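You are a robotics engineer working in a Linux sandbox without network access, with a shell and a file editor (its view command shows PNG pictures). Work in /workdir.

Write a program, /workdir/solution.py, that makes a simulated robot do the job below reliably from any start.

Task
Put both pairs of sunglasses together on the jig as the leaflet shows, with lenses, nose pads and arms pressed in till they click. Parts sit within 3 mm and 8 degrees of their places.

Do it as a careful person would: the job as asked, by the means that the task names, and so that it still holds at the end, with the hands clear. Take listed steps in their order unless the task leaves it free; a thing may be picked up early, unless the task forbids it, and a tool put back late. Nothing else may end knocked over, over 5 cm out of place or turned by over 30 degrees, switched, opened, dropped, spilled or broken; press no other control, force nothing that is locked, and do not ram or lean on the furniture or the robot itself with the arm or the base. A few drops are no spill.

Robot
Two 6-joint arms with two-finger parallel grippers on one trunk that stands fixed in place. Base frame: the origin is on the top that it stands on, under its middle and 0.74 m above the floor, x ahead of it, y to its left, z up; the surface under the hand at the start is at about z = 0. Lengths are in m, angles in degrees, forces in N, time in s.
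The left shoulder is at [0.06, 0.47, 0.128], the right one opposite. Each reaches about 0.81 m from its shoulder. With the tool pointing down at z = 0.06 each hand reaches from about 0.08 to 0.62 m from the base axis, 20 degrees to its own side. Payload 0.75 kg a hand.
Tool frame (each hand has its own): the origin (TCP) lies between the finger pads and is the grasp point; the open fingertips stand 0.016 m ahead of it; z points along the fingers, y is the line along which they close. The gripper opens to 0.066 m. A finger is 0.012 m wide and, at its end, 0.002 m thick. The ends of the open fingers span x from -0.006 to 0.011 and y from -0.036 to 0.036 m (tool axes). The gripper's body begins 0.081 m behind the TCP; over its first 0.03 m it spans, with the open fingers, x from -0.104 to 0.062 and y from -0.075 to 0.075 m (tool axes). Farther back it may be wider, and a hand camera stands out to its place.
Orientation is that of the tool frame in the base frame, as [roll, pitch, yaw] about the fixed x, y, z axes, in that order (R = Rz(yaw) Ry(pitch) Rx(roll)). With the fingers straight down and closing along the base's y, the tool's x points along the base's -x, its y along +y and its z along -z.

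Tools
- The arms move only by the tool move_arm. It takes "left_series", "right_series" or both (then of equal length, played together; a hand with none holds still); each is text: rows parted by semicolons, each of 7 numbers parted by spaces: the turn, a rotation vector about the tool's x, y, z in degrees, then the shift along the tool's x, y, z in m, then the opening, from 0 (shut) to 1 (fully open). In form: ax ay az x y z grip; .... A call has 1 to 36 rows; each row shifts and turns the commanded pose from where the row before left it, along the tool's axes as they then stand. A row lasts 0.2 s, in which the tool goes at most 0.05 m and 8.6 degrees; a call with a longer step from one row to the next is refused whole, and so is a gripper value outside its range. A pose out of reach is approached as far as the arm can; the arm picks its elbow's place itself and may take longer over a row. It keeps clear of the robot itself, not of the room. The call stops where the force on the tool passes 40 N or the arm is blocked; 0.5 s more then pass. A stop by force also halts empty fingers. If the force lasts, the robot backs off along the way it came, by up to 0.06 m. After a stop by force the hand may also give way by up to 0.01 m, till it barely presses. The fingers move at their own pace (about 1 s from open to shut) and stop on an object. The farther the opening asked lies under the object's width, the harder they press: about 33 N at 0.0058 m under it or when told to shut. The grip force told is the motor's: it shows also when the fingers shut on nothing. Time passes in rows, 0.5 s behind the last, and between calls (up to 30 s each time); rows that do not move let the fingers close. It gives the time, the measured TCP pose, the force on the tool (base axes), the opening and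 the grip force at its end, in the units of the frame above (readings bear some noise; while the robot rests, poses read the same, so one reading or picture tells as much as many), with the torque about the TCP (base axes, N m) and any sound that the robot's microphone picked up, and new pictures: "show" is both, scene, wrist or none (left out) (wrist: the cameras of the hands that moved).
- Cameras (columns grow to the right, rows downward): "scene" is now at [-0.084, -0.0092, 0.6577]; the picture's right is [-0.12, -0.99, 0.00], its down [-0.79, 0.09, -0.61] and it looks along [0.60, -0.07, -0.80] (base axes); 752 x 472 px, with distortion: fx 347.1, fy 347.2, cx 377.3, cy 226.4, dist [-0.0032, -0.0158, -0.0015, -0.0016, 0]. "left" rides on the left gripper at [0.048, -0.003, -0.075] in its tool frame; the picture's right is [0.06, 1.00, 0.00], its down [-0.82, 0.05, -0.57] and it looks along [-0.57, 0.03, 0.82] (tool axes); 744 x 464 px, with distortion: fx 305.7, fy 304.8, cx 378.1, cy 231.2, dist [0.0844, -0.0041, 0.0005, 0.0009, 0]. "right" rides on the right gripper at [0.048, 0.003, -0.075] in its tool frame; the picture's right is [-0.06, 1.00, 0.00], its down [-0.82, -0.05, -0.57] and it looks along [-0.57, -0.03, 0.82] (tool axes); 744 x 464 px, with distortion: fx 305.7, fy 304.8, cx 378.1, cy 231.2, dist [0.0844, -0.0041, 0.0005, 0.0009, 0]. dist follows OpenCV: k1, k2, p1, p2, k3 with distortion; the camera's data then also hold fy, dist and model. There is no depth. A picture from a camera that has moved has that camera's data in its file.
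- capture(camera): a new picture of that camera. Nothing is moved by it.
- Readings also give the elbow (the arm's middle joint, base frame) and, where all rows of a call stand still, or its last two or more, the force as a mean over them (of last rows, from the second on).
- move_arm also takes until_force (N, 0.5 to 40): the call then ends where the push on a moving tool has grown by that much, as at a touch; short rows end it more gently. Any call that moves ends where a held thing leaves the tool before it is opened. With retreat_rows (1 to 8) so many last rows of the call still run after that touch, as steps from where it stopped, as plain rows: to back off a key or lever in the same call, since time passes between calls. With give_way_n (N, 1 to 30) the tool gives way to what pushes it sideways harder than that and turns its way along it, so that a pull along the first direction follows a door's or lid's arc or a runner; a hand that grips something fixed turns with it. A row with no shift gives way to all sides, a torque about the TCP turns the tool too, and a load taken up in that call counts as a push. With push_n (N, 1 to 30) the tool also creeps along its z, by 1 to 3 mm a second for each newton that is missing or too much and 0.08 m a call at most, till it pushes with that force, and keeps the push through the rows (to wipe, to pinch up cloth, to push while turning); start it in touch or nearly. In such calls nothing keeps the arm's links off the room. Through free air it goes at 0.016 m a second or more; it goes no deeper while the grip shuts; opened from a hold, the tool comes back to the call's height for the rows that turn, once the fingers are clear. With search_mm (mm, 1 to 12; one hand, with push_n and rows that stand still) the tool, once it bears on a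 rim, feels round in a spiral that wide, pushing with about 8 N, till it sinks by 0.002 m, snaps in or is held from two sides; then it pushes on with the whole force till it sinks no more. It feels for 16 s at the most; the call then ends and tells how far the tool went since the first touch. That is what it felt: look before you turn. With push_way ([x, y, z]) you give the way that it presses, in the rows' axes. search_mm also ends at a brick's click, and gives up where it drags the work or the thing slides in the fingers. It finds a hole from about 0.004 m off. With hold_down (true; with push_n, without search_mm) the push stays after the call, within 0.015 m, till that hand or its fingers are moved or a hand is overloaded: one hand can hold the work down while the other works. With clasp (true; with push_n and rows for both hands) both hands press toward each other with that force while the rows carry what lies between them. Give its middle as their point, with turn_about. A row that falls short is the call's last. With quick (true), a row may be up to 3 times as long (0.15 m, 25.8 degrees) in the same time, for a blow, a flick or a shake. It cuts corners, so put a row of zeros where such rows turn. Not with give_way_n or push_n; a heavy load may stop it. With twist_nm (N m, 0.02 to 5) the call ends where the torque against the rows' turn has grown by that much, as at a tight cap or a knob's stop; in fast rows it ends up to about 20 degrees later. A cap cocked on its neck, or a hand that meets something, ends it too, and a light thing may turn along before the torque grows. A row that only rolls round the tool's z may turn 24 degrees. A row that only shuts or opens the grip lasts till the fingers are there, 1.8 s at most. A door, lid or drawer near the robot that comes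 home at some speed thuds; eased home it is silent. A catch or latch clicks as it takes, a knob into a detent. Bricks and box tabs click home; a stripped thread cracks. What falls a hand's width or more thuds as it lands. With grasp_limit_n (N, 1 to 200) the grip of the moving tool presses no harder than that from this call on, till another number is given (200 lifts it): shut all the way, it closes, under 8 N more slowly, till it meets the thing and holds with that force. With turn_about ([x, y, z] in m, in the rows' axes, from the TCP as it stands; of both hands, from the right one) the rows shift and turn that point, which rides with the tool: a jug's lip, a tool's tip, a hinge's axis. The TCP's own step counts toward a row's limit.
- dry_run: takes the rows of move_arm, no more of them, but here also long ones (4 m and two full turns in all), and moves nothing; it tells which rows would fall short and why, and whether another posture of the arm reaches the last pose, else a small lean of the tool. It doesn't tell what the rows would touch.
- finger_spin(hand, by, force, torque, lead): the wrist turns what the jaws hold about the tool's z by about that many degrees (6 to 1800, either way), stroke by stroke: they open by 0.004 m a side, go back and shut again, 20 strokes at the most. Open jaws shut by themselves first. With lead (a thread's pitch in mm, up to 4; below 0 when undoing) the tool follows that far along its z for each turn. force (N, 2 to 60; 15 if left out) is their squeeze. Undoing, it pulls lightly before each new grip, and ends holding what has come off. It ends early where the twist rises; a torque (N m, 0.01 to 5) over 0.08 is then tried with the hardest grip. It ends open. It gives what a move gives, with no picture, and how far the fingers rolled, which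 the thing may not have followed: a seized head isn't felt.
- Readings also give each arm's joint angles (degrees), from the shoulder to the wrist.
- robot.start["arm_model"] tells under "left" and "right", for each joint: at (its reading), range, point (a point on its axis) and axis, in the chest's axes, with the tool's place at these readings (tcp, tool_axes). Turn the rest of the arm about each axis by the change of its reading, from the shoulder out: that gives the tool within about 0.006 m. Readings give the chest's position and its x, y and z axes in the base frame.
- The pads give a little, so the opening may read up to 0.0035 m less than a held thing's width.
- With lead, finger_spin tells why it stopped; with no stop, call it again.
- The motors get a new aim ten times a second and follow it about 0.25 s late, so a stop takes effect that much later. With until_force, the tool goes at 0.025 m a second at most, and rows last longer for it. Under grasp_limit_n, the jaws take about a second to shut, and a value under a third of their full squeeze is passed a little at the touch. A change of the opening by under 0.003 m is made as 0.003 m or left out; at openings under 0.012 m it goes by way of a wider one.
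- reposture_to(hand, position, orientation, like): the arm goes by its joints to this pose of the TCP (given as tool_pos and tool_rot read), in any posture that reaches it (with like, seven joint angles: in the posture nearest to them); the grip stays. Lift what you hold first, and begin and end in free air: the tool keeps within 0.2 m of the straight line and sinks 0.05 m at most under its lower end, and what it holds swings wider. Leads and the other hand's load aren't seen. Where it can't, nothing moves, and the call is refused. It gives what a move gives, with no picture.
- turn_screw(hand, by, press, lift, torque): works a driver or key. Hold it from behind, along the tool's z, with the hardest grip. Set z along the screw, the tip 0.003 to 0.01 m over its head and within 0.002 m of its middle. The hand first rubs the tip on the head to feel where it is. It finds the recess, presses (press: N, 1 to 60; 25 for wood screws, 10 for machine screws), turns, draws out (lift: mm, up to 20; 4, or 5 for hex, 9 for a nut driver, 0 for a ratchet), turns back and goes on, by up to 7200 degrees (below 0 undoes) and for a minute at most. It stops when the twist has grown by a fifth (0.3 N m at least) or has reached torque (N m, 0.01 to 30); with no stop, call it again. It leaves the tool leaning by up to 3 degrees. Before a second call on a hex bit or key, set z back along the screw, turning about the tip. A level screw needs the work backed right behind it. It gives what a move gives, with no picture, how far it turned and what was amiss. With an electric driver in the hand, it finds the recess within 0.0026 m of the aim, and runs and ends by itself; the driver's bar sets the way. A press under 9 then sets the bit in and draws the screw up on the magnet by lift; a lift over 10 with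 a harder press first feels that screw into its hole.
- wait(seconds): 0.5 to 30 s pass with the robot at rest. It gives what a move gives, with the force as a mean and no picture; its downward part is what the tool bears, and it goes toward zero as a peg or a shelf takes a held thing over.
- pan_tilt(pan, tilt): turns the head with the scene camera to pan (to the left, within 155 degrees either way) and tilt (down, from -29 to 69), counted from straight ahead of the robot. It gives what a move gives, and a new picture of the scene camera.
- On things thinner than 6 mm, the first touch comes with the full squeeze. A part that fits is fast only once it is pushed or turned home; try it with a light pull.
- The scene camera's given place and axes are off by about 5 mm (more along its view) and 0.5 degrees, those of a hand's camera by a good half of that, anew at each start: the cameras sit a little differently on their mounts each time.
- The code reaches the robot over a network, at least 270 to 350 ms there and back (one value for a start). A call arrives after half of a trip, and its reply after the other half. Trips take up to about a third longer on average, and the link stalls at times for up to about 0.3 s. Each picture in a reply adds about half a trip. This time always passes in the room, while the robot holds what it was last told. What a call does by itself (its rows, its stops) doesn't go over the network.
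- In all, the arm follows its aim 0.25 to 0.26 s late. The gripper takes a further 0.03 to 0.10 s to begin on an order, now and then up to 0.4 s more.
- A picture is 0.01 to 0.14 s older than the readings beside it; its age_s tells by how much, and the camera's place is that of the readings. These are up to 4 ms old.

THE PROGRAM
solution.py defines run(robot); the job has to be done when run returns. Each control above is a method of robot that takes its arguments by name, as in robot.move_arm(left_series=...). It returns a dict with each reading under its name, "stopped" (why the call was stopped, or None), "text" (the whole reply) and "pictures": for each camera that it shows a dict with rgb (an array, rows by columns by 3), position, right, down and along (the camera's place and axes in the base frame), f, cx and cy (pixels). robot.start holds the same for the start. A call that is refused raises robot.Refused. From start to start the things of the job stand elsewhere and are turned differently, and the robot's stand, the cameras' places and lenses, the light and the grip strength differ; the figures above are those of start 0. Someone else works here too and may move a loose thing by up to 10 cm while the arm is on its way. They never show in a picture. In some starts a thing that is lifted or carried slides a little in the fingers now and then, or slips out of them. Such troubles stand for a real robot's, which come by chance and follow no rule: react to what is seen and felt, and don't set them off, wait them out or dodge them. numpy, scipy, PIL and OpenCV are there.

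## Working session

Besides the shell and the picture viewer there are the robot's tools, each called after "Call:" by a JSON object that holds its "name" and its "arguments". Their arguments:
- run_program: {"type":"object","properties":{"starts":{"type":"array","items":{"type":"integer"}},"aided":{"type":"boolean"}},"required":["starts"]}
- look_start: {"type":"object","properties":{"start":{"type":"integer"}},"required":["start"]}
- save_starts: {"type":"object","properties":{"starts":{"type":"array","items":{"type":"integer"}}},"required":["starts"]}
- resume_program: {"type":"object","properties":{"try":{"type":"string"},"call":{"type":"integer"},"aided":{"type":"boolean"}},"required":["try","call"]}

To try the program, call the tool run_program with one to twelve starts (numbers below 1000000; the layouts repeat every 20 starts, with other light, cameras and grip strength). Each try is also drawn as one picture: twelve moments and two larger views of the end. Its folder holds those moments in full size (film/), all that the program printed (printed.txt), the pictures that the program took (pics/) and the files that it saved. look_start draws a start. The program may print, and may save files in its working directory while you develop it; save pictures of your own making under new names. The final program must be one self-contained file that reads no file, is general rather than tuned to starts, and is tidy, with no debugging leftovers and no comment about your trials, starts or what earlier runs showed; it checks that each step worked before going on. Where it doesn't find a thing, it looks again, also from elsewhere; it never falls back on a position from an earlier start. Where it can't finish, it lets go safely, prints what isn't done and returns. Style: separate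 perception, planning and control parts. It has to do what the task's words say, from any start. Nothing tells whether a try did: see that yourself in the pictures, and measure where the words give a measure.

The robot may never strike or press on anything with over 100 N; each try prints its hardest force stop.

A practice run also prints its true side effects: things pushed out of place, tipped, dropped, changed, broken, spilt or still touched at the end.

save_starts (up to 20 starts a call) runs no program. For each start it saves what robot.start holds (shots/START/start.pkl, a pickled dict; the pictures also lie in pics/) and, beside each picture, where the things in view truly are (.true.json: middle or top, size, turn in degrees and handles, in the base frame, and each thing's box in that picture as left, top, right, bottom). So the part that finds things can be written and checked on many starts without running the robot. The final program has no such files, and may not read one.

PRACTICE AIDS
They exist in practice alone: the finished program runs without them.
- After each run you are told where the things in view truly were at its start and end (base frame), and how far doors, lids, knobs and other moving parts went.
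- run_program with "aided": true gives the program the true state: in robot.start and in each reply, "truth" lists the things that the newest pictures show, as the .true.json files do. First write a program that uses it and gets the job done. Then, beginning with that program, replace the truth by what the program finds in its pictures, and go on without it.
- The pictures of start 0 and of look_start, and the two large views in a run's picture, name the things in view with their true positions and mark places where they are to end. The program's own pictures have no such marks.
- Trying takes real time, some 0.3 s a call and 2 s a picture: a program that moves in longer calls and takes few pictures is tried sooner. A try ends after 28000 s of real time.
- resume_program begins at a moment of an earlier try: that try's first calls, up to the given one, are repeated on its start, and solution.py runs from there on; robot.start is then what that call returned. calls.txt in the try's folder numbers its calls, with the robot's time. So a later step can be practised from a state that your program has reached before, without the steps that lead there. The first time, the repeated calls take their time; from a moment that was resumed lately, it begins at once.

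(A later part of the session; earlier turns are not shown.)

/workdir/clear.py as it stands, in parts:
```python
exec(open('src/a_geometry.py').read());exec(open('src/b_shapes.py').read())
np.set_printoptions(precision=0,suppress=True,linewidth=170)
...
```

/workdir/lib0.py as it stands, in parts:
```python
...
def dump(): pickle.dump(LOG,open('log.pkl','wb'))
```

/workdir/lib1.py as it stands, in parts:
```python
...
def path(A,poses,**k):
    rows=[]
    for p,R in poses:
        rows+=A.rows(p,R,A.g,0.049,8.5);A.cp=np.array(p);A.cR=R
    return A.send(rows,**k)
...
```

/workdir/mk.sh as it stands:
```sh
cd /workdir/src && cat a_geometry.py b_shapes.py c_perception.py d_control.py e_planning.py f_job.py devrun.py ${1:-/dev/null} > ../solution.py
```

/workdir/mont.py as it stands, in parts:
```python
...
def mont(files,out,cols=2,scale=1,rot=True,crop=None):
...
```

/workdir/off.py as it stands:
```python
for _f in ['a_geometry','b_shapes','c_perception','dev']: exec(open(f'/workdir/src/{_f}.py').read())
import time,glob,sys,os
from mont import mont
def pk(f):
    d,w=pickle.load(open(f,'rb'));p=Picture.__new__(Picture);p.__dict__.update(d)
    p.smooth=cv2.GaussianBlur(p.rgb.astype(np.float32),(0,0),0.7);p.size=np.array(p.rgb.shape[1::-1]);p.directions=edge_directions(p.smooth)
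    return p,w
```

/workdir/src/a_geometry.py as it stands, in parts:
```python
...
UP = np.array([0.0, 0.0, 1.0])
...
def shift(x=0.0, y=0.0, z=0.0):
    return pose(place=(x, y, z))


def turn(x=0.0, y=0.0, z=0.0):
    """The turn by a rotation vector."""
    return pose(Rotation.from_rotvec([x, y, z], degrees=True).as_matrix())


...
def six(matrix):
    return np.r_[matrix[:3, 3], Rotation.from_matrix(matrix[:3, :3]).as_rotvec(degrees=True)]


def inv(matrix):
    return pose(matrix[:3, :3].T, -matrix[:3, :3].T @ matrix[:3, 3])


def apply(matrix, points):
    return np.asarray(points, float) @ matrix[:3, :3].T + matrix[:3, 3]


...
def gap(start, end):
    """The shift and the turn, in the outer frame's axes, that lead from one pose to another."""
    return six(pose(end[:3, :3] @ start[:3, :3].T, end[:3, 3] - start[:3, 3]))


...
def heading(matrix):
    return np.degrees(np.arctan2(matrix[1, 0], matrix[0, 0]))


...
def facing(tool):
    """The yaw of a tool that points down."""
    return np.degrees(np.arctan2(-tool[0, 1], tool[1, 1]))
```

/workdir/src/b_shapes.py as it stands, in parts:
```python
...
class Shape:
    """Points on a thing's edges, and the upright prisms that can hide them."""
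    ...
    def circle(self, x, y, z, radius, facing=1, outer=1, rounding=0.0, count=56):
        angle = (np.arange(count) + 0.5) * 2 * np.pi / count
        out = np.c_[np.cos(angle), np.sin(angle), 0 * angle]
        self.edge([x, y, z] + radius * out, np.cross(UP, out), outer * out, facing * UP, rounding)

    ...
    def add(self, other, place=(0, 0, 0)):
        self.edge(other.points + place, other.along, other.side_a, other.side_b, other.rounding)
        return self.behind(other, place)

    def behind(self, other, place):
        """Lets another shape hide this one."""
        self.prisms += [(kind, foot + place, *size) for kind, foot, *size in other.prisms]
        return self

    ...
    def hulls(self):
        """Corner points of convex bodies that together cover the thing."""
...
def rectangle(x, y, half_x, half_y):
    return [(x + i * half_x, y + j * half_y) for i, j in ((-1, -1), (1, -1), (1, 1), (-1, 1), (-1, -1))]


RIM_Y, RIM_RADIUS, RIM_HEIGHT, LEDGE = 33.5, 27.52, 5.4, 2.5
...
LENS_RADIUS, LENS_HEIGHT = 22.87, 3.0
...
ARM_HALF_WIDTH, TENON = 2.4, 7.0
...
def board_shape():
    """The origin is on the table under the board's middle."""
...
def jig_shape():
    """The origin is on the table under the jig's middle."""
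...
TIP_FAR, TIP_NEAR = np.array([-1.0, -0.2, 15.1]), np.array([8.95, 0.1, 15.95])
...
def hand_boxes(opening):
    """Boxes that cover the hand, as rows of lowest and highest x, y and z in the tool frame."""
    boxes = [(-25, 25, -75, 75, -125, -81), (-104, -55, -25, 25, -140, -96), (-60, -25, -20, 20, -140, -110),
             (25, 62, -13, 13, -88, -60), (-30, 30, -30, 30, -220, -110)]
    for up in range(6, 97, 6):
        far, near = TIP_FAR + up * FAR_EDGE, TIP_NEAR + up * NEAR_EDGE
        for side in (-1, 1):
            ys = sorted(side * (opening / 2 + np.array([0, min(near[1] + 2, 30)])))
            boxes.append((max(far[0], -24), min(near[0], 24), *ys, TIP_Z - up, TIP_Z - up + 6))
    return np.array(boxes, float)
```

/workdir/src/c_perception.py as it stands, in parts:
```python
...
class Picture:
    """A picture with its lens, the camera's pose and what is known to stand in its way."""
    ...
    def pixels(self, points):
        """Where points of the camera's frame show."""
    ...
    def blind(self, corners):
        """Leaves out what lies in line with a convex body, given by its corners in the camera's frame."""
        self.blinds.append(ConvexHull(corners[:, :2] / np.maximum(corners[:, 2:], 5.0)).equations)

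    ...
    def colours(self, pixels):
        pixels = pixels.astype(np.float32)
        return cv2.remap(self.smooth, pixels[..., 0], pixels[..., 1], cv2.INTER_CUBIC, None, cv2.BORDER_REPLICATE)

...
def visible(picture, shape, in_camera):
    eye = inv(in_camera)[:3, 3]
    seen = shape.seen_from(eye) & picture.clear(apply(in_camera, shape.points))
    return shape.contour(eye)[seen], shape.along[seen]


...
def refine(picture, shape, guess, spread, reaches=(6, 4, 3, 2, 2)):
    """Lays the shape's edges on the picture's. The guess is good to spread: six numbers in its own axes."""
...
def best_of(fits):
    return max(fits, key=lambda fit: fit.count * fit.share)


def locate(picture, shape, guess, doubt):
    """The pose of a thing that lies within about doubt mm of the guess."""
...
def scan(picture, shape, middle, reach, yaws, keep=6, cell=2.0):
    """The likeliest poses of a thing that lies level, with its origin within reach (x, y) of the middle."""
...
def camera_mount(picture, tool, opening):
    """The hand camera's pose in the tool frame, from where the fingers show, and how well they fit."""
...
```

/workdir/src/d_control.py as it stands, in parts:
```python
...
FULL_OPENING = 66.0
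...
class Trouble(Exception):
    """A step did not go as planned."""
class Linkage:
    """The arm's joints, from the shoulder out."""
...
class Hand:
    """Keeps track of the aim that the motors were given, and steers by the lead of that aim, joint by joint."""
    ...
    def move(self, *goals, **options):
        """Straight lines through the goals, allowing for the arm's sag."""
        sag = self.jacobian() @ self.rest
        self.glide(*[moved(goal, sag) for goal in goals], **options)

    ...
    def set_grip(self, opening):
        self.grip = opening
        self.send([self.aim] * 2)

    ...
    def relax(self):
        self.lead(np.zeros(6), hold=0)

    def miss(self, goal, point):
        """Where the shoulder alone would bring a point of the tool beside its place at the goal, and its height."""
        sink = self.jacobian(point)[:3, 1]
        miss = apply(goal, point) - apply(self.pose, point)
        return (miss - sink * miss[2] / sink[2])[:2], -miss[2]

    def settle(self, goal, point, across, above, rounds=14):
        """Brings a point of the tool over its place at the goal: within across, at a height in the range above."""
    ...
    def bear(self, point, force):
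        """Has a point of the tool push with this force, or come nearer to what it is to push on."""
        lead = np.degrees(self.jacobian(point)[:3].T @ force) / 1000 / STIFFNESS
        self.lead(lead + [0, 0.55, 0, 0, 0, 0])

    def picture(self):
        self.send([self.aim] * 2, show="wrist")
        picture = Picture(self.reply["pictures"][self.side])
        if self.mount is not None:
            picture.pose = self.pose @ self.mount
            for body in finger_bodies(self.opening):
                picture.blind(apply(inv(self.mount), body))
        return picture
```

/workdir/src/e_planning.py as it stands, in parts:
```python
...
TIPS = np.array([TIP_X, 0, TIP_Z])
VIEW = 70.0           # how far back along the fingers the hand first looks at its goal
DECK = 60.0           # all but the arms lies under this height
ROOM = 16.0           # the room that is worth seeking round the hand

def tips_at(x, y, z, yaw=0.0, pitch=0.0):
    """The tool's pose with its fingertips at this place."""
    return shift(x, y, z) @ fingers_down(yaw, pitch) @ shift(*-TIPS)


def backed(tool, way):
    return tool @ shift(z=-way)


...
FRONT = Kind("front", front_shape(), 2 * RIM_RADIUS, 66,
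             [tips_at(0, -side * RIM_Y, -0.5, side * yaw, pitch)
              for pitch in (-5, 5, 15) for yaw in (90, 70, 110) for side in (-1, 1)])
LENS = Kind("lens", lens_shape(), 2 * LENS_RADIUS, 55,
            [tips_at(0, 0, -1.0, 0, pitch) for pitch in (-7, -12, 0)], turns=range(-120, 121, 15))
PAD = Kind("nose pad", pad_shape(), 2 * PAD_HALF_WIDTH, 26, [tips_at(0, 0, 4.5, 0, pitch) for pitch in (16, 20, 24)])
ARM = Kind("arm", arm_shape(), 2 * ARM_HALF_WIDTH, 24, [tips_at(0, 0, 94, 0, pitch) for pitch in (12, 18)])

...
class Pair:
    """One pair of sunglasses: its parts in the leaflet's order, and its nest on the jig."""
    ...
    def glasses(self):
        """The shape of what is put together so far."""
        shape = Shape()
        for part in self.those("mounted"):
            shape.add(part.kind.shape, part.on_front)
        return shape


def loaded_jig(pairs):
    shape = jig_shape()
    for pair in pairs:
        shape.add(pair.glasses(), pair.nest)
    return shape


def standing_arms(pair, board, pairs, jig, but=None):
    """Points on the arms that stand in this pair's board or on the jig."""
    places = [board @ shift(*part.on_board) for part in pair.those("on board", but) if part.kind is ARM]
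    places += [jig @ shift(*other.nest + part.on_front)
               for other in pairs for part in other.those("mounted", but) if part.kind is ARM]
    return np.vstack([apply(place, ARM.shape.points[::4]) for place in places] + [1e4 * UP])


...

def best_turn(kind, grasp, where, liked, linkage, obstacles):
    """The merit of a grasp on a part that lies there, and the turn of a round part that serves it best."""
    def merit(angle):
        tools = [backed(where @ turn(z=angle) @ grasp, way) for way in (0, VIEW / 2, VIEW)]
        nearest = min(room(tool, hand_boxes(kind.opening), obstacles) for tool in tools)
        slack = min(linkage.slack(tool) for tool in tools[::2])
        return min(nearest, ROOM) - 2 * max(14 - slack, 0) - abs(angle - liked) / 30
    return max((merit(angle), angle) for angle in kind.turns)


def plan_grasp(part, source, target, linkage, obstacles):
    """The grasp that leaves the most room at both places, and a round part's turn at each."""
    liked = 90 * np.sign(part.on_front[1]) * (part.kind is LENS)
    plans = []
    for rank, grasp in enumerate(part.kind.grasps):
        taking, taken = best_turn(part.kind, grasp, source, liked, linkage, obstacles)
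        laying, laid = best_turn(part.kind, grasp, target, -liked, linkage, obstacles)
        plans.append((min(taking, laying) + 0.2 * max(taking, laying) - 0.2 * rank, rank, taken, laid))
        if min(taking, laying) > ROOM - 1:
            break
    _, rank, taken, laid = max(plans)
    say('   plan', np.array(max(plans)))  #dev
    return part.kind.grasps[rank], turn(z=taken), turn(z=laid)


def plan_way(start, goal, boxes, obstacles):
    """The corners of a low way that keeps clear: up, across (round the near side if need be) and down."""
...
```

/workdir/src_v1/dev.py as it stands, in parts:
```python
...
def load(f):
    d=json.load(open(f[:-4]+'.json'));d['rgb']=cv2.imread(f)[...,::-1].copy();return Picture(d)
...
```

View /workdir/pics/a.png

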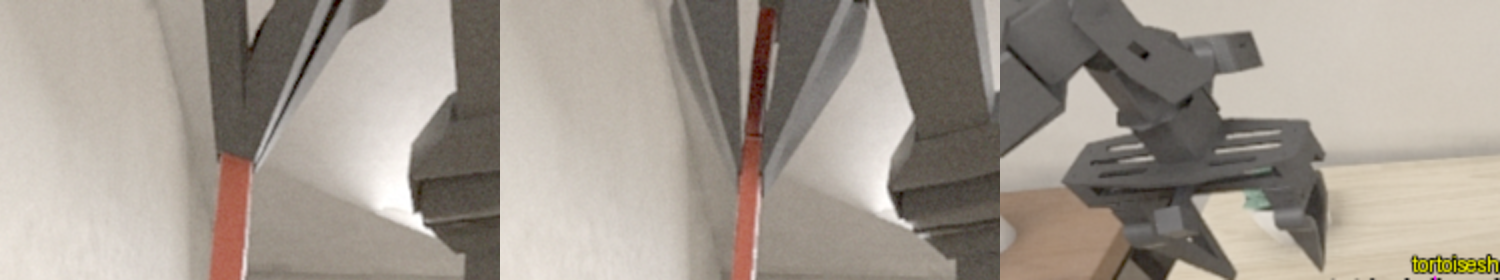

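```bash
cd /workdir && python - <<'E'
s=open('src/b_shapes.py').read()
s=s.replace("min(near[1] + 2, 30)","min(near[1] + 2, 21)")
open('src/b_shapes.py','w').write(s)
s=open('src/e_planning.py').read()
s=s.replace("[tips_at(0, 0, 94, 0, pitch) for pitch in (12, 18)]","[tips_at(0, 0, 44, 0, 39)]")
s=s.replace('''def best_turn(kind, grasp, where, liked, linkage, obstacles):''','''def best_turn(kind, grasp, opening, where, liked, linkage, obstacles):''').replace("hand_boxes(kind.opening), obstacles","hand_boxes(opening), obstacles")
s=s.replace("best_turn(part.kind, grasp, source,","best_turn(part.kind, grasp, part.kind.opening, source,").replace("best_turn(part.kind, grasp, target,","best_turn(part.kind, grasp, part.kind.width + LET_GO, target,")
s=s.replace("ROOM = 16.0 ","LET_GO = 7.0          # how much wider than a part the fingers open to leave it\nROOM = 16.0 ")
open('src/e_planning.py','w').write(s)
E
cat > src/f_job.py <<'E'
# ======================================================================================================
# The job
# ======================================================================================================

GOOD = 0.6            # the share of a shape's edges that must be found for it to count as seen
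PUSHES = (4, 8, 12, 16, 20, 24, 28, 32)


def parking(hand):
    return tips_at(260, np.sign(hand.linkage.points[0, 1]) * 440, 260)


def get_ready(hand):
    """Parks the hand clear of the work, and measures where its camera sits."""
    high = shift(z=max(260 - apply(hand.pose, TIPS)[2], 0)) @ hand.pose
    hand.grip = FULL_OPENING
    hand.move(high, parking(hand), pace=40)
    tries = []
    for pitch in (0, 25, -25):
        hand.move(parking(hand) @ turn(y=-pitch))
        tries.append(camera_mount(hand.picture(), hand.pose, hand.opening))
        if tries[-1][1] > 0.8:
            break
    hand.mount = max(tries, key=lambda found: found[1])[0]
    say('mount', hand.side, six(hand.mount), [t[1] for t in tries])  #dev


def survey(picture, shape, middle, reach):
    """Where a level thing stands on the table, as the scene camera sees it."""
    guesses = scan(picture, shape, middle, reach, np.arange(-60, 61, 4))
    return best_of([refine(picture, shape, guess, [8, 8, 2, 0.3, 0.3, 4], (4, 3, 2, 2)) for guess in guesses])


def lens_hue(picture, board, pair):
    """The hue of the lenses on a board."""
    spots = np.vstack([part.on_board + [x, y, LENS_HEIGHT] for part in pair.parts if part.kind is LENS
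                       for x, y in rectangle(0, 0, 11, 11)[:4]])
    colour = np.median(picture.colours(picture.pixels(apply(inv(picture.pose) @ board, spots))[None])[0], axis=0)
    return cv2.cvtColor(np.float32([[colour]]), cv2.COLOR_RGB2HSV)[0, 0, 0]


class Fitter:
    """One hand putting one pair together. Board and jig are kept as this hand's camera last saw them."""

    def __init__(self, hand, pair, pairs, board, jig):
        self.hand, self.pair, self.pairs = hand, pair, pairs
        self.board, self.jig = board, jig
        self.front = shift(*pair.nest)      # the front's pose on the jig
        self.part, self.held = None, None   # the part in work, and its pose in the tool frame while it is held

    # -- looking ---------------------------------------------------------------------------------------

    def picture(self):
        """A picture from the hand, in which a held part is measured anew and then left out."""
        picture = self.hand.picture()
        if self.held is not None:
            self.measure_held(picture)
            for body in self.part.kind.shape.hulls():
                picture.blind(apply(inv(self.hand.mount) @ self.held, body))
        return picture

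    def measure_held(self, picture):
        kind = self.part.kind
        if abs(self.hand.opening - kind.width + 1) > 3:
            raise Trouble(f"the {kind.name} is not between the fingers")
        spread = {FRONT: [2, 2, 1, 2, 1, 2], LENS: [1, 1, 0.5, 2, 2, 0.1], PAD: [1, 0.5, 0.3, 0.5, 2, 0.5],
                  ARM: [0.5, 0.5, 0.3, 0.4, 1, 0.3]}[kind]
        fit = refine(picture, kind.shape, self.hand.pose @ self.held, spread)
        note('held', picture, kind.shape, fit, self.hand.pose @ self.held, self.hand)  #dev
        if fit.share > GOOD:
            self.held = inv(self.hand.pose) @ fit.pose

    def find(self, picture, shape, guess, doubt, name):
        fit = locate(picture, shape, guess, doubt)
        if fit.share < GOOD + 0.1 and doubt < 30:
            fit = best_of([fit, locate(picture, shape, guess, min(3 * doubt, 30))])
        note(name, picture, shape, fit, guess, self.hand)  #dev
        if fit.share < GOOD or fit.count < 40:
            raise Trouble(f"the {name} is not where it was")
        return fit.pose

    def see_source(self, doubt):
        """Looks at the board, and gives the pose of the part on it."""
        picture, part = self.picture(), self.part
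        self.board = self.find(picture, self.pair.board(), self.board, doubt, "board")
        shape = Shape().add(part.kind.shape).behind(board_shape(), -part.on_board)
        spread = [2, 2, 0.2, 0.2, 0.2, 2] if part.kind in (FRONT, LENS) else [0.3, 0.3, 0.1, 0.3, 0.5, 1]
        fit = refine(picture, shape, self.board @ shift(*part.on_board), spread)
        note('part', picture, shape, fit, self.board @ shift(*part.on_board), self.hand)  #dev
        if fit.share < GOOD:
            raise Trouble(f"the {part.kind.name} is not on its board")
        return fit.pose

    def see_target(self, doubt):
        """Looks at the jig, and gives the pose that the part is to have."""
        self.shot = picture = self.picture()
        self.jig = self.find(picture, loaded_jig(self.pairs), self.jig, doubt, "jig")
        if self.part.kind is FRONT:
            return self.jig @ shift(*self.pair.nest)
        fit = refine(picture, self.pair.glasses(), self.jig @ self.front, [0.4, 0.4, 0.15, 0.1, 0.1, 0.3], (3, 2, 2))
        note('front', picture, self.pair.glasses(), fit, self.jig @ shift(*self.pair.nest), self.hand)  #dev
        if fit.share > GOOD and fit.count > 150:
            self.front = inv(self.jig) @ fit.pose
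        return fit.pose @ shift(*self.part.on_front)

    def see_placed(self):
        """Looks at the part that was let go of, and gives its pose relative to the one it is to have."""
        target = self.see_target(5)
        picture, kind = self.shot, self.part.kind
        fit = locate(picture, kind.shape, target @ shift(z=1), 3)
        note('placed', picture, kind.shape, fit, target, self.hand)  #dev
        return inv(target) @ fit.pose

    # -- moving ----------------------------------------------------------------------------------------

    def obstacles(self):
        return standing_arms(self.pair, self.board, self.pairs, self.jig, self.part)

    def travel(self, goal):
        boxes = hand_boxes(self.hand.grip if self.held is None else self.part.kind.width)
        if self.held is not None:
            points = apply(self.held, np.vstack(self.part.kind.shape.hulls()))
            boxes = np.vstack([boxes, np.c_[points.min(0), points.max(0)].ravel()])
        self.hand.move(*plan_way(self.hand.pose, goal, boxes, self.obstacles()))

    def get_bearings(self):
        """A first look at the jig and at the board, from well above."""
        self.hand.move(self.jig @ tips_at(-60, self.pair.nest[1], 230), self.jig @ tips_at(-30, self.pair.nest[1], 130))
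        self.jig = self.find(self.picture(), loaded_jig(self.pairs), self.jig, 30, "jig")
        self.travel(self.board @ tips_at(-50, 0, 180))
        self.board = self.find(self.picture(), self.pair.board(), self.board, 30, "board")

    def pick(self, grasp):
        hand, part = self.hand, self.part
        hand.grip = part.kind.opening if part.kind in (FRONT, LENS) else 40
        self.travel(backed(self.board @ shift(*part.on_board) @ grasp, VIEW))
        where = self.see_source(15)
        hand.move(backed(where @ grasp, 24))
        where = self.see_source(6)
        hand.grip = part.kind.opening
        hand.move(backed(where @ grasp, 3), pace=8)
        hand.settle(where @ grasp, TIPS, 1.2, (-0.3, 1.8), rounds=4)
        where = self.see_source(3)
        hand.settle(where @ grasp, TIPS, 0.6, (-0.5, 0.7))
        hand.relax()
        hand.set_grip(0)
        self.held, part.state = inv(hand.pose) @ where, "held"
        say('   grip', hand.opening, six(inv(where @ grasp) @ hand.pose))  #dev
        lifted = shift(z=42 if part.kind is ARM else 14) @ hand.pose
        hand.move(lifted, pace=5)
        self.picture()
        hand.move(backed(lifted, 10 if part.kind is ARM else 45), pace=15)

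    def bring(self, laid, clear, across):
        """Carries the held part to just above its place, and gives that place."""
        hand = self.hand

        def tool(target, height):
            return target @ shift(z=height) @ laid @ inv(self.held)

        target = self.jig @ self.front @ shift(*self.part.on_front)
        self.travel(backed(tool(target, clear), VIEW - 15))
        target = self.see_target(15)
        hand.move(backed(tool(target, clear), 18))
        target = self.see_target(6)
        hand.move(tool(target, clear + 4), pace=8)
        hand.settle(tool(target, clear), self.held[:3, 3], 1.0, (0.5, 3), rounds=5)
        for _ in range(3):
            target = self.see_target(3)
            aside, height = hand.miss(tool(target, clear), self.held[:3, 3])
            say('   miss', aside, '%.2f' % height)  #dev
            if np.linalg.norm(aside) < across + 0.1 and -0.3 < height < 1.8:
                break
            hand.settle(tool(target, clear), self.held[:3, 3], across, (0, 1.5))
        self.target = target
        return target

    def let_go(self, back):
        hand = self.hand
        hand.relax()
        hand.set_grip(self.part.kind.width + LET_GO)
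        self.held = None
        hand.move(backed(hand.pose, back), pace=8)

    def press(self, point, forces=PUSHES):
        """Pushes down harder and harder till it clicks."""
        hand, clicks = self.hand, self.hand.clicks
        for force in forces:
            hand.bear(point, -force * UP)
            say('   push', force, apply(inv(self.target) @ hand.pose, point), hand.force, gap(self.target @ inv(self.held), hand.pose)[3:] if self.held is not None else '')  #dev
            if hand.clicks > clicks:
                return True
        return False

    def press_with_fingertips(self, where, yaw, pitch):
        hand = self.hand
        hand.set_grip(0)
        goal = where @ tips_at(0, 0, 1, yaw, pitch)
        hand.move(shift(z=4) @ goal, pace=10)
        hand.settle(goal, TIPS, 1.0, (0.5, 3.5), rounds=6)
        clicked = self.press(TIPS)
        hand.relax()
        hand.move(backed(hand.pose, 30), pace=10)
        hand.set_grip(FULL_OPENING if self.part.kind is LENS else 40)
        return clicked

    # -- the steps -------------------------------------------------------------------------------------

    def lay_front(self, laid):
        self.bring(laid, 2.5, 0.4)
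        self.press(self.held[:3, 3], (3, 3))
        self.let_go(40)
        off = self.see_placed()
        self.front = shift(*self.pair.nest) @ shift(*off[:2, 3]) @ turn(z=heading(off))
        return True

    def lay_lens(self, laid):
        lowest = max(apply(inv(self.held), [tip + [0, side * LENS_RADIUS, 0] for tip in (TIP_FAR, TIP_NEAR) for side in (-1, 1)])[:, 2].min(), -4)
        target = self.bring(laid, RIM_HEIGHT - LEDGE + 0.5 - min(lowest, 0), 0.45)
        self.let_go(25)
        off = self.see_placed()
        target = self.jig @ self.front @ shift(*self.part.on_front)
        clicked = self.press_with_fingertips(target @ shift(z=LENS_HEIGHT + 1.5), facing(inv(target) @ self.hand.pose), -5)
        self.see_placed()
        return clicked

    def lay_pad(self, laid):
        self.bring(laid, 4.7, 0.4)
        clicked = self.press(self.held[:3, 3], (3, 3, *PUSHES))
        self.let_go(40)
        self.see_placed()
        return clicked

    def lay_arm(self, laid):
        self.bring(laid, TENON + 0.7, 0.3)
        clicked = self.press(self.held[:3, 3], (3, 3, 3, 3, *PUSHES))
        self.let_go(50)
        self.see_placed()
        return clicked

    def fit(self, part):
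        self.part = part
        say('==', self.pair.name, part.kind.name, part.on_front, self.hand.reply['time_s'])  #dev
        grasp, taken, laid = plan_grasp(part, self.board @ shift(*part.on_board), self.jig @ self.front @ shift(*part.on_front),
                                        self.hand.linkage, self.obstacles())
        self.pick(taken @ grasp)
        self.held = self.held @ taken
        done = {FRONT: self.lay_front, LENS: self.lay_lens, PAD: self.lay_pad, ARM: self.lay_arm}[part.kind](laid)
        part.state = "mounted"
        say('DONE' if done else 'NOT DONE', part.kind.name)  #dev

    def build(self):
        self.get_bearings()
        for part in self.pair.parts:
            self.fit(part)
        self.part = None
        self.travel(parking(self.hand))


def run(robot):
    hands = [Hand(robot, "left"), Hand(robot, "right")]
    pairs = [Pair("tortoiseshell", 130, 1), Pair("coral", 220, -1)]
    for hand in hands:
        get_ready(hand)
    picture = Picture(robot.capture(camera="scene")["pictures"]["scene"])
    jig = survey(picture, jig_shape(), (300, 0, 0), (220, 250))
    boards = [survey(picture, pairs[0].board(), (300, y, 0), (230, 280)) for y in (330, -330)]
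    say([(f.share, six(f.pose)) for f in (jig, *boards)], [lens_hue(picture, b.pose, pairs[0]) for b in boards])  #dev
    for pair, hand, board in zip(pairs, hands, boards):
        Fitter(hand, pair, pairs, board.pose, jig.pose).build()
E
cat > src/devrun.py <<'E'


import pickle
np.set_printoptions(precision=2,suppress=True,linewidth=170)
say=print
def extra(h):
    keys=('stops so far','stopped in','time_s','left_','right_','chest','head','left j','right j')
    return [l for l in h.reply['text'].split('\n') if not l.startswith(keys)]
LOG=[]
def note(name,pic,shape,fit,guess,hand):
    n=getattr(pic,'n',None)
    if n is None: n=pic.n=note.n=getattr(note,'n',0)+1
    say('  %3d %-6s %.2f %3d'%(n,name,fit.share,fit.count),six(inv(guess)@fit.pose))
    LOG.append(dict(n=n,name=name,shape=dict(shape.__dict__),pose=fit.pose,guess=guess,cam=pic.pose,blinds=list(pic.blinds),side=hand.side,tool=hand.pose,opening=hand.opening,time=hand.reply['time_s'],key=int(pic.rgb[::7,::7].astype(int).sum()),truth=hand.reply.get('truth')))
    with open('log.pkl','ab') as f: pickle.dump(LOG[-1],f)
E
cat >> off.py <<'E'
def logof(run):
    d=glob.glob(f'/workdir/runs/{run}*')[0];L=[]
    with open(d+'/log.pkl','rb') as f:
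        while 1:
            try: L.append(pickle.load(f))
            except EOFError: break
    kf=d+'/keys.pkl'
    if not os.path.exists(kf): pickle.dump({int(cv2.imread(f)[::7,::7].astype(int).sum()):f for f in glob.glob(d+'/pics/*.png')},open(kf,'wb'))
    K=pickle.load(open(kf,'rb'))
    for e in L: e['file']=K.get(e['key']);s=Shape();s.__dict__.update(e['shape']);e['shape']=s
    return L
def picof(e):
    p=load(e['file']);p.pose=e['cam'];p.blinds=list(e['blinds']);return p
def show(run,ns,out='pics/a.png',cols=3,k=1,crop=None,gamma=.8,dots=True):
    L=logof(run);ims=[]
    for n in ns:
        es=[e for e in L if e['n']==n];p=picof(es[0]);im=cv2.resize((255*(p.rgb[...,::-1]/255.)**gamma).astype(np.uint8),None,fx=k,fy=k,interpolation=cv2.INTER_CUBIC)
        for e in es*dots:
            p.blinds=e['blinds'];c=inv(p.pose)@e['pose'];P,T=visible(p,e['shape'],c)
            col={'board':(0,255,0),'jig':(0,255,0),'held':(0,255,255),'placed':(255,0,255)}.get(e['name'],(255,255,0))
            for u in p.pixels(apply(c,P)): cv2.circle(im,tuple(int(v) for v in np.round(((u+.5)*k-.5)*16)),10,col,-1,cv2.LINE_AA,4)
        im=im[::-1,::-1]
        if crop: im=im[int(crop[1]*k):int(crop[3]*k),int(crop[0]*k):int(crop[2]*k)]
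        im=np.ascontiguousarray(im);cv2.putText(im,str(n),(3,16),0,.6,(0,255,255),2);ims.append(im)
    mont(ims,out,cols,1,False)
E
sh mk.sh; python - <<'E'
from off import *
say=lambda *a:print(*a[1:],end=' ')
for f in ['d_control','e_planning']: exec(open(f'src/{f}.py').read())
np.set_printoptions(precision=0)
lay=pickle.load(open('lay.pkl','rb'))
for i in (0,4,6,8,11,12,14):
    s=pickle.load(open(f'shots/{i}/start.pkl','rb'));L=lay[i];prs=[Pair('t',0,1),Pair('c',0,-1)];print(i)
    for pr,B,side in zip(prs,L[1:],('left','right')):
        k=Linkage(s,side);print('   ',end='')
        for part in pr.parts:
            plan_grasp(part,B@shift(*part.on_board),L[0]@shift(*pr.nest+part.on_front),k,standing_arms(pr,B,prs,L[0],part));part.state='mounted'
        print()
E
```

```text
0
   [19.  0.  0.  0.] [  13.    1. -105.   90.] [ 14.   1. 105. -90.] [14.  2.  0.  0.] [14.  0.  0.  0.] [19.  0.  0.  0.] 
   [19.  0.  0.  0.] [ 14.   1. 105. -90.] [  13.    1. -105.  120.] [14.  2.  0.  0.] [13.  0.  0.  0.] [19.  0.  0.  0.] 
4
   [19.  0.  0.  0.] [  13.    1. -105.   75.] [ 14.   1. 105. -90.] [14.  2.  0.  0.] [14.  0.  0.  0.] [19.  0.  0.  0.] 
   [19.  0.  0.  0.] [ 14.   1. 105. -90.] [  13.    1. -105.  120.] [14.  2.  0.  0.] [13.  0.  0.  0.] [19.  0.  0.  0.] 
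6
   [19.  0.  0.  0.] [  13.    1. -105.   90.] [  14.    1.  105. -105.] [14.  2.  0.  0.] [14.  0.  0.  0.] [19.  0.  0.  0.] 
   [19.  0.  0.  0.] [ 14.   1. 105. -90.] [  13.    1. -105.  120.] [14.  2.  0.  0.] [13.  0.  0.  0.] [19.  0.  0.  0.] 
8
   [19.  0.  0.  0.] [  13.    1. -105.   90.] [  11.    1.   90. -120.] [14.  2.  0.  0.] [14.  0.  0.  0.] [19.  0.  0.  0.] 
   [19.  0.  0.  0.] [ 14.   1. 105. -90.] [  13.    1. -105.  120.] [14.  2.  0.  0.] [13.  0.  0.  0.] [19.  0.  0.  0.] 
11
   [19.  0.  0.  0.] [  13.    1. -105.   90.] [ 14.   1. 105. -90.] [14.  2.  0.  0.] [14.  0.  0.  0.] [19.  0.  0.  0.] 
   [19.  0.  0.  0.] [ 14.   1. 105. -90.] [  13.    1. -105.  120.] [14.  2.  0.  0.] [13.  0.  0.  0.] [19.  0.  0.  0.] 
12
   [19.  0.  0.  0.] [  13.    1. -105.   90.] [ 12.   1.  90. -90.] [14.  2.  0.  0.] [14.  0.  0.  0.] [19.  0.  0.  0.] 
   [19.  0.  0.  0.] [ 14.   1. 105. -90.] [  13.    1. -105.  120.] [14.  2.  0.  0.] [13.  0.  0.  0.] [19.  0.  0.  0.] 
14
   [19.  0.  0.  0.] [  13.    1. -105.   90.] [  13.    1.  105. -120.] [14.  2.  0.  0.] [14.  0.  0.  0.] [19.  0.  0.  0.] 
   [19.  0.  0.  0.] [ 14.   1. 105. -90.] [  13.    1. -105.  120.] [14.  2.  0.  0.] [13.  0.  0.  0.] [19.  0.  0.  0.] 
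```

Call:
{"name": "run_program", "arguments": {"starts": [0], "aided": true}}

```text
start 0: the program crashed; ended at 74 s after 39 calls; force stops 0; side effects: none; picture: runs/025_start0/film.png
truly, at the start (base frame, m): tortoiseshell sunglasses front middle [0.232, 0.282, 0.026], turned -88.0 degrees; coral sunglasses front middle [0.239, -0.307, 0.026], turned -98.0 degrees; green lens middle [0.293, 0.334, 0.023], turned -88.0 degrees; green lens middle [0.297, 0.234, 0.023], turned -88.0 degrees; orange nose pad middle [0.294, 0.284, 0.025], turned -88.0 degrees; tortoiseshell sunglasses arm middle [0.338, 0.32, 0.08], turned -88.0 degrees; tortoiseshell sunglasses arm middle [0.34, 0.25, 0.08], turned -88.0 degrees; blue lens middle [0.308, -0.266, 0.023], turned -98.0 degrees; blue lens middle [0.294, -0.365, 0.023], turned -98.0 degrees; white nose pad middle [0.301, -0.316, 0.025], turned -98.0 degrees; coral sunglasses arm middle [0.35, -0.288, 0.08], turned -98.0 degrees; coral sunglasses arm middle [0.34, -0.357, 0.08], turned -98.0 degrees; sunglasses jig middle [0.35, 0.0, 0.018], turned -90.0 degrees; tortoiseshell parts board middle [0.287, 0.284, 0.022], turned -88.0 degrees; leaflet middle [0.556, -0.084, 0.133], turned -85.0 degrees; coral parts board middle [0.293, -0.315, 0.022], turned -98.0 degrees
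truly, at the end (base frame, m): tortoiseshell sunglasses front middle [0.232, 0.282, 0.026], turned -88.0 degrees; coral sunglasses front middle [0.239, -0.307, 0.026], turned -98.0 degrees; green lens middle [0.293, 0.334, 0.023], turned -88.0 degrees; green lens middle [0.297, 0.234, 0.023], turned -88.0 degrees; orange nose pad middle [0.294, 0.284, 0.025], turned -88.0 degrees; tortoiseshell sunglasses arm middle [0.338, 0.32, 0.08], turned -88.0 degrees; tortoiseshell sunglasses arm middle [0.34, 0.25, 0.08], turned -88.0 degrees; blue lens middle [0.308, -0.266, 0.023], turned -98.0 degrees; blue lens middle [0.294, -0.365, 0.023], turned -98.0 degrees; white nose pad middle [0.301, -0.316, 0.025], turned -98.0 degrees; coral sunglasses arm middle [0.35, -0.288, 0.08], turned -98.0 degrees; coral sunglasses arm middle [0.34, -0.357, 0.08], turned -98.0 degrees; tortoiseshell parts board middle [0.287, 0.284, 0.022], turned -88.0 degrees; sunglasses jig middle [0.35, 0.0, 0.018], turned -90.0 degrees; leaflet middle [0.556, -0.084, 0.133], turned -85.0 degrees; coral parts board middle [0.293, -0.315, 0.022], turned -98.0 degrees
ow 2: joint 5 at its end (1 is at the shoulder); short by 0.025 m and 0.0 degrees)']
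mount right [ 41.2    3.24 -68.01 -26.84 -28.68  90.49] [np.float64(0.9375)]
[(np.float64(0.7004662004662005), array([351.42,   5.48,   2.58,   0.41,  -0.07,  -0.22])), (np.float64(0.7371841155234657), array([289.12, 289.9 ,   4.15,   0.67,  -0.71,   1.78])), (np.float64(0.6407272727272727), array([ 294.77, -310.25,   -1.42,    0.83,   -0.27,   -7.89]))] [np.float32(123.97241), np.float32(221.6878)]
!! 17.9 None ['left hand out of reach, approached as far as the arm can: row 14 (row 14: the arm would meet the other arm; short by 0.005 m and 0.0 degrees)']
    1 jig    0.82 479 [ 1.98  8.03 -7.39  1.78 -0.31 -0.43]
    2 board  0.94 798 [ 3.39  7.11 -5.7   1.45 -0.29 -0.58]
== tortoiseshell front [0. 0. 0.] 24.3
   plan [19.2  0.   0.   0. ]
    3 board  0.87 753 [-0.94 -2.63  0.67  0.13  0.32 -0.27]
    3 part   0.83 280 [ 0.05 -0.05  0.06 -0.19 -0.04 -0.06]
    4 board  0.86 639 [-0.42 -1.63  0.22  0.    0.26 -0.21]
    4 part   0.83 303 [ 0.04 -0.06 -0.14 -0.09  0.03 -0.02]
   settle 3 6s [ 52.43 -36.41] 45.43 [-7.81 -6.19 -0.15] [8.14 4.41]
    5 board  0.88 418 [-1.09 -3.29  0.43 -0.33  0.3  -0.42]
    5 part   0.87 301 [ 0.03 -0.09 -0.12 -0.01 -0.11 -0.06]
   settle 13 23s [ 62.13 -48.6 ] 28.33 [-14.37 -11.77  -0.15] [14.47  4.46]
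!! 68.2 None ["left hand out of reach, approached as far as the arm can: row 2 (row 2: the arm would meet the robot's body; short by 0.016 m and 4.0 degrees)"]
   grip 0.0 [ 52.   -70.6  -31.93  16.3   20.03   1.69]
Traceback (most recent call last):
  File "solution.py", line 1116, in run
    Fitter(hand, pair, pairs, board.pose, jig.pose).build()
    ~~~~~~~~~~~~~~~~~~~~~~~~~~~~~~~~~~~~~~~~~~~~~~~~~~~~~^^
  File "solution.py", line 1101, in build
    self.fit(part)
    ~~~~~~~~^^^^^^
  File "solution.py", line 1092, in fit
    self.pick(taken @ grasp)
    ~~~~~~~~~^^^^^^^^^^^^^^^
  File "solution.py", line 997, in pick
    self.picture()
    ~~~~~~~~~~~~^^
  File "solution.py", line 903, in picture
    self.measure_held(picture)
    ~~~~~~~~~~~~~~~~~^^^^^^^^^
  File "solution.py", line 911, in measure_held
    raise Trouble(f"the {kind.name} is not between the fingers")
<run_path>.Trouble: the front is not between the fingers
```

```bash
cd /workdir && head -12 runs/025_start0/printed.txt | cut -c1-400
```

```text
mount left [ 45.48  -3.82 -73.01 -28.46 -26.41  83.51] [np.float64(0.9375)]
!! 5.9 None ['right hand out of reach, approached as far as the arm can: row 2 (row 2: joint 5 at its end (1 is at the shoulder); short by 0.025 m and 0.0 degrees)']
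mount right [ 41.2    3.24 -68.01 -26.84 -28.68  90.49] [np.float64(0.9375)]
[(np.float64(0.7004662004662005), array([351.42,   5.48,   2.58,   0.41,  -0.07,  -0.22])), (np.float64(0.7371841155234657), array([289.12, 289.9 ,   4.15,   0.67,  -0.71,   1.78])), (np.float64(0.6407272727272727), array([ 294.77, -310.25,   -1.42,    0.83,   -0.27,   -7.89]))] [np.float32(123.97241), np.float32(221.6878)]
!! 17.9 None ['left hand out of reach, approached as far as the arm can: row 14 (row 14: the arm would meet the other arm; short by 0.005 m and 0.0 degrees)']
    1 jig    0.82 479 [ 1.98  8.03 -7.39  1.78 -0.31 -0.43]
    2 board  0.94 798 [ 3.39  7.11 -5.7   1.45 -0.29 -0.58]
== tortoiseshell front [0. 0. 0.] 24.3
   plan [19.2  0.   0.   0. ]
    3 board  0.87 753 [-0.94 -2.63  0.67  0.13  0.32 -0.27]
    3 part   0.83 280 [ 0.05 -0.05  0.06 -0.19 -0.04 -0.06]
    4 board  0.86 639 [-0.42 -1.63  0.22  0.    0.26 -0.21]
```

View /workdir/runs/025_start0/film.png

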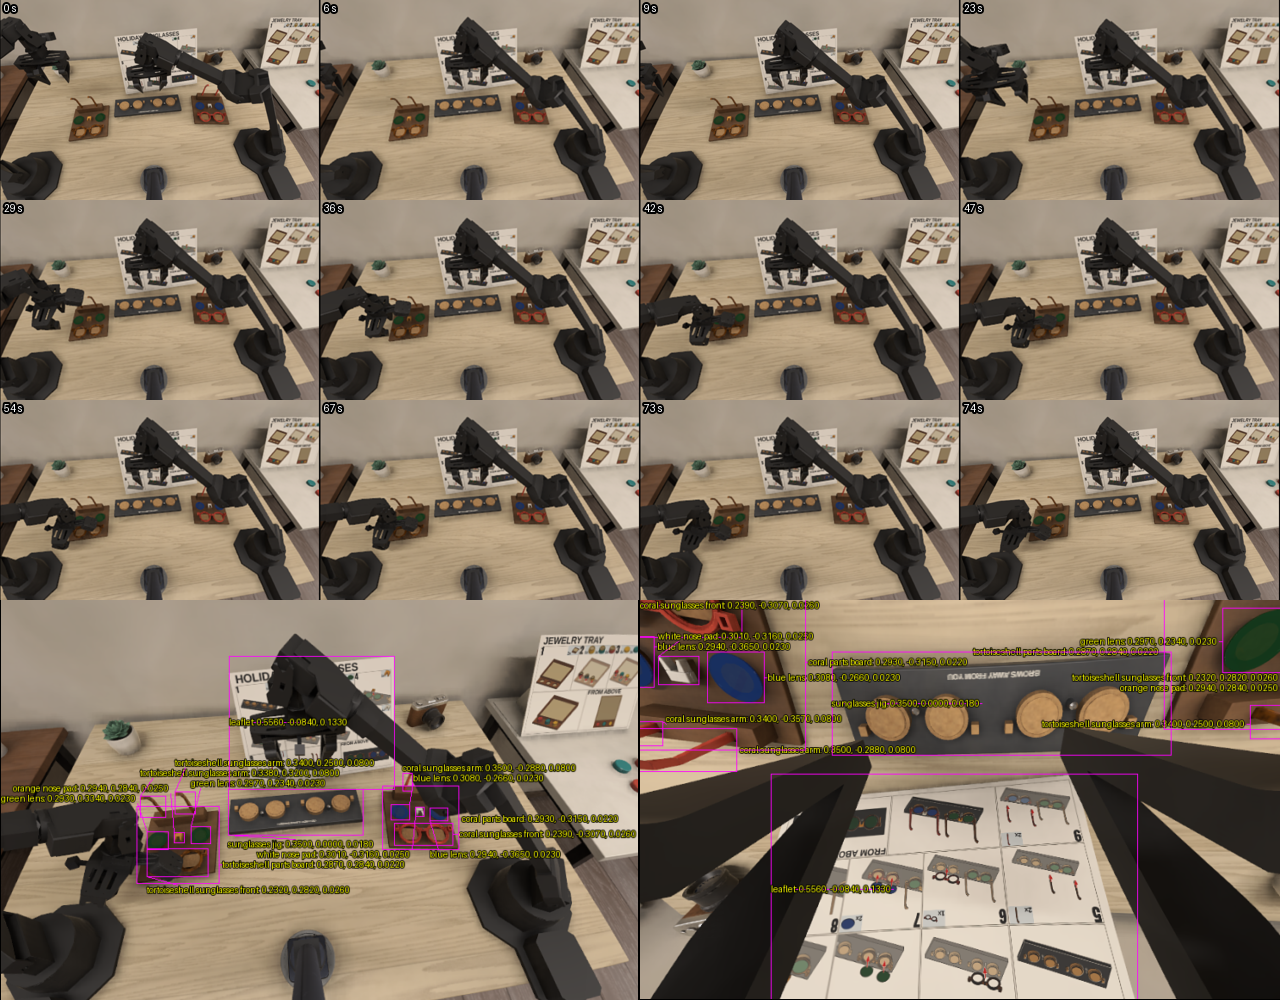

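```bash
cd /workdir && head -14 runs/025_start0/calls.txt; python -c "
import json
for f in sorted(__import__('glob').glob('runs/025_start0/pics/*.json'))[:8]:
    d=json.load(open(f));print(f,d.get('position'))"
```

```text
1 1.9 s move_arm
2 3.0 s move_arm
3 4.2 s move_arm
4 5.9 s move_arm
5 6.9 s move_arm
6 8.1 s move_arm
7 8.7 s capture
8 17.9 s move_arm
9 19.2 s move_arm
10 23.1 s move_arm
11 24.3 s move_arm
12 29.3 s move_arm
13 30.6 s move_arm
14 32.6 s move_arm
runs/025_start0/pics/000_left.json [0.2812, 0.314, 0.3394]
runs/025_start0/pics/000_right.json [0.2407, -0.0146, 0.2903]
runs/025_start0/pics/000_scene.json [-0.084, -0.0092, 0.6577]
runs/025_start0/pics/003_left.json [0.2143, 0.4377, 0.3547]
runs/025_start0/pics/007_right.json [0.2412, -0.0141, 0.3247]
runs/025_start0/pics/008_scene.json [-0.084, -0.0091, 0.6577]
runs/025_start0/pics/011_left.json [0.2787, 0.1061, 0.3247]
runs/025_start0/pics/014_left.json [0.167, 0.2797, 0.3609]
```

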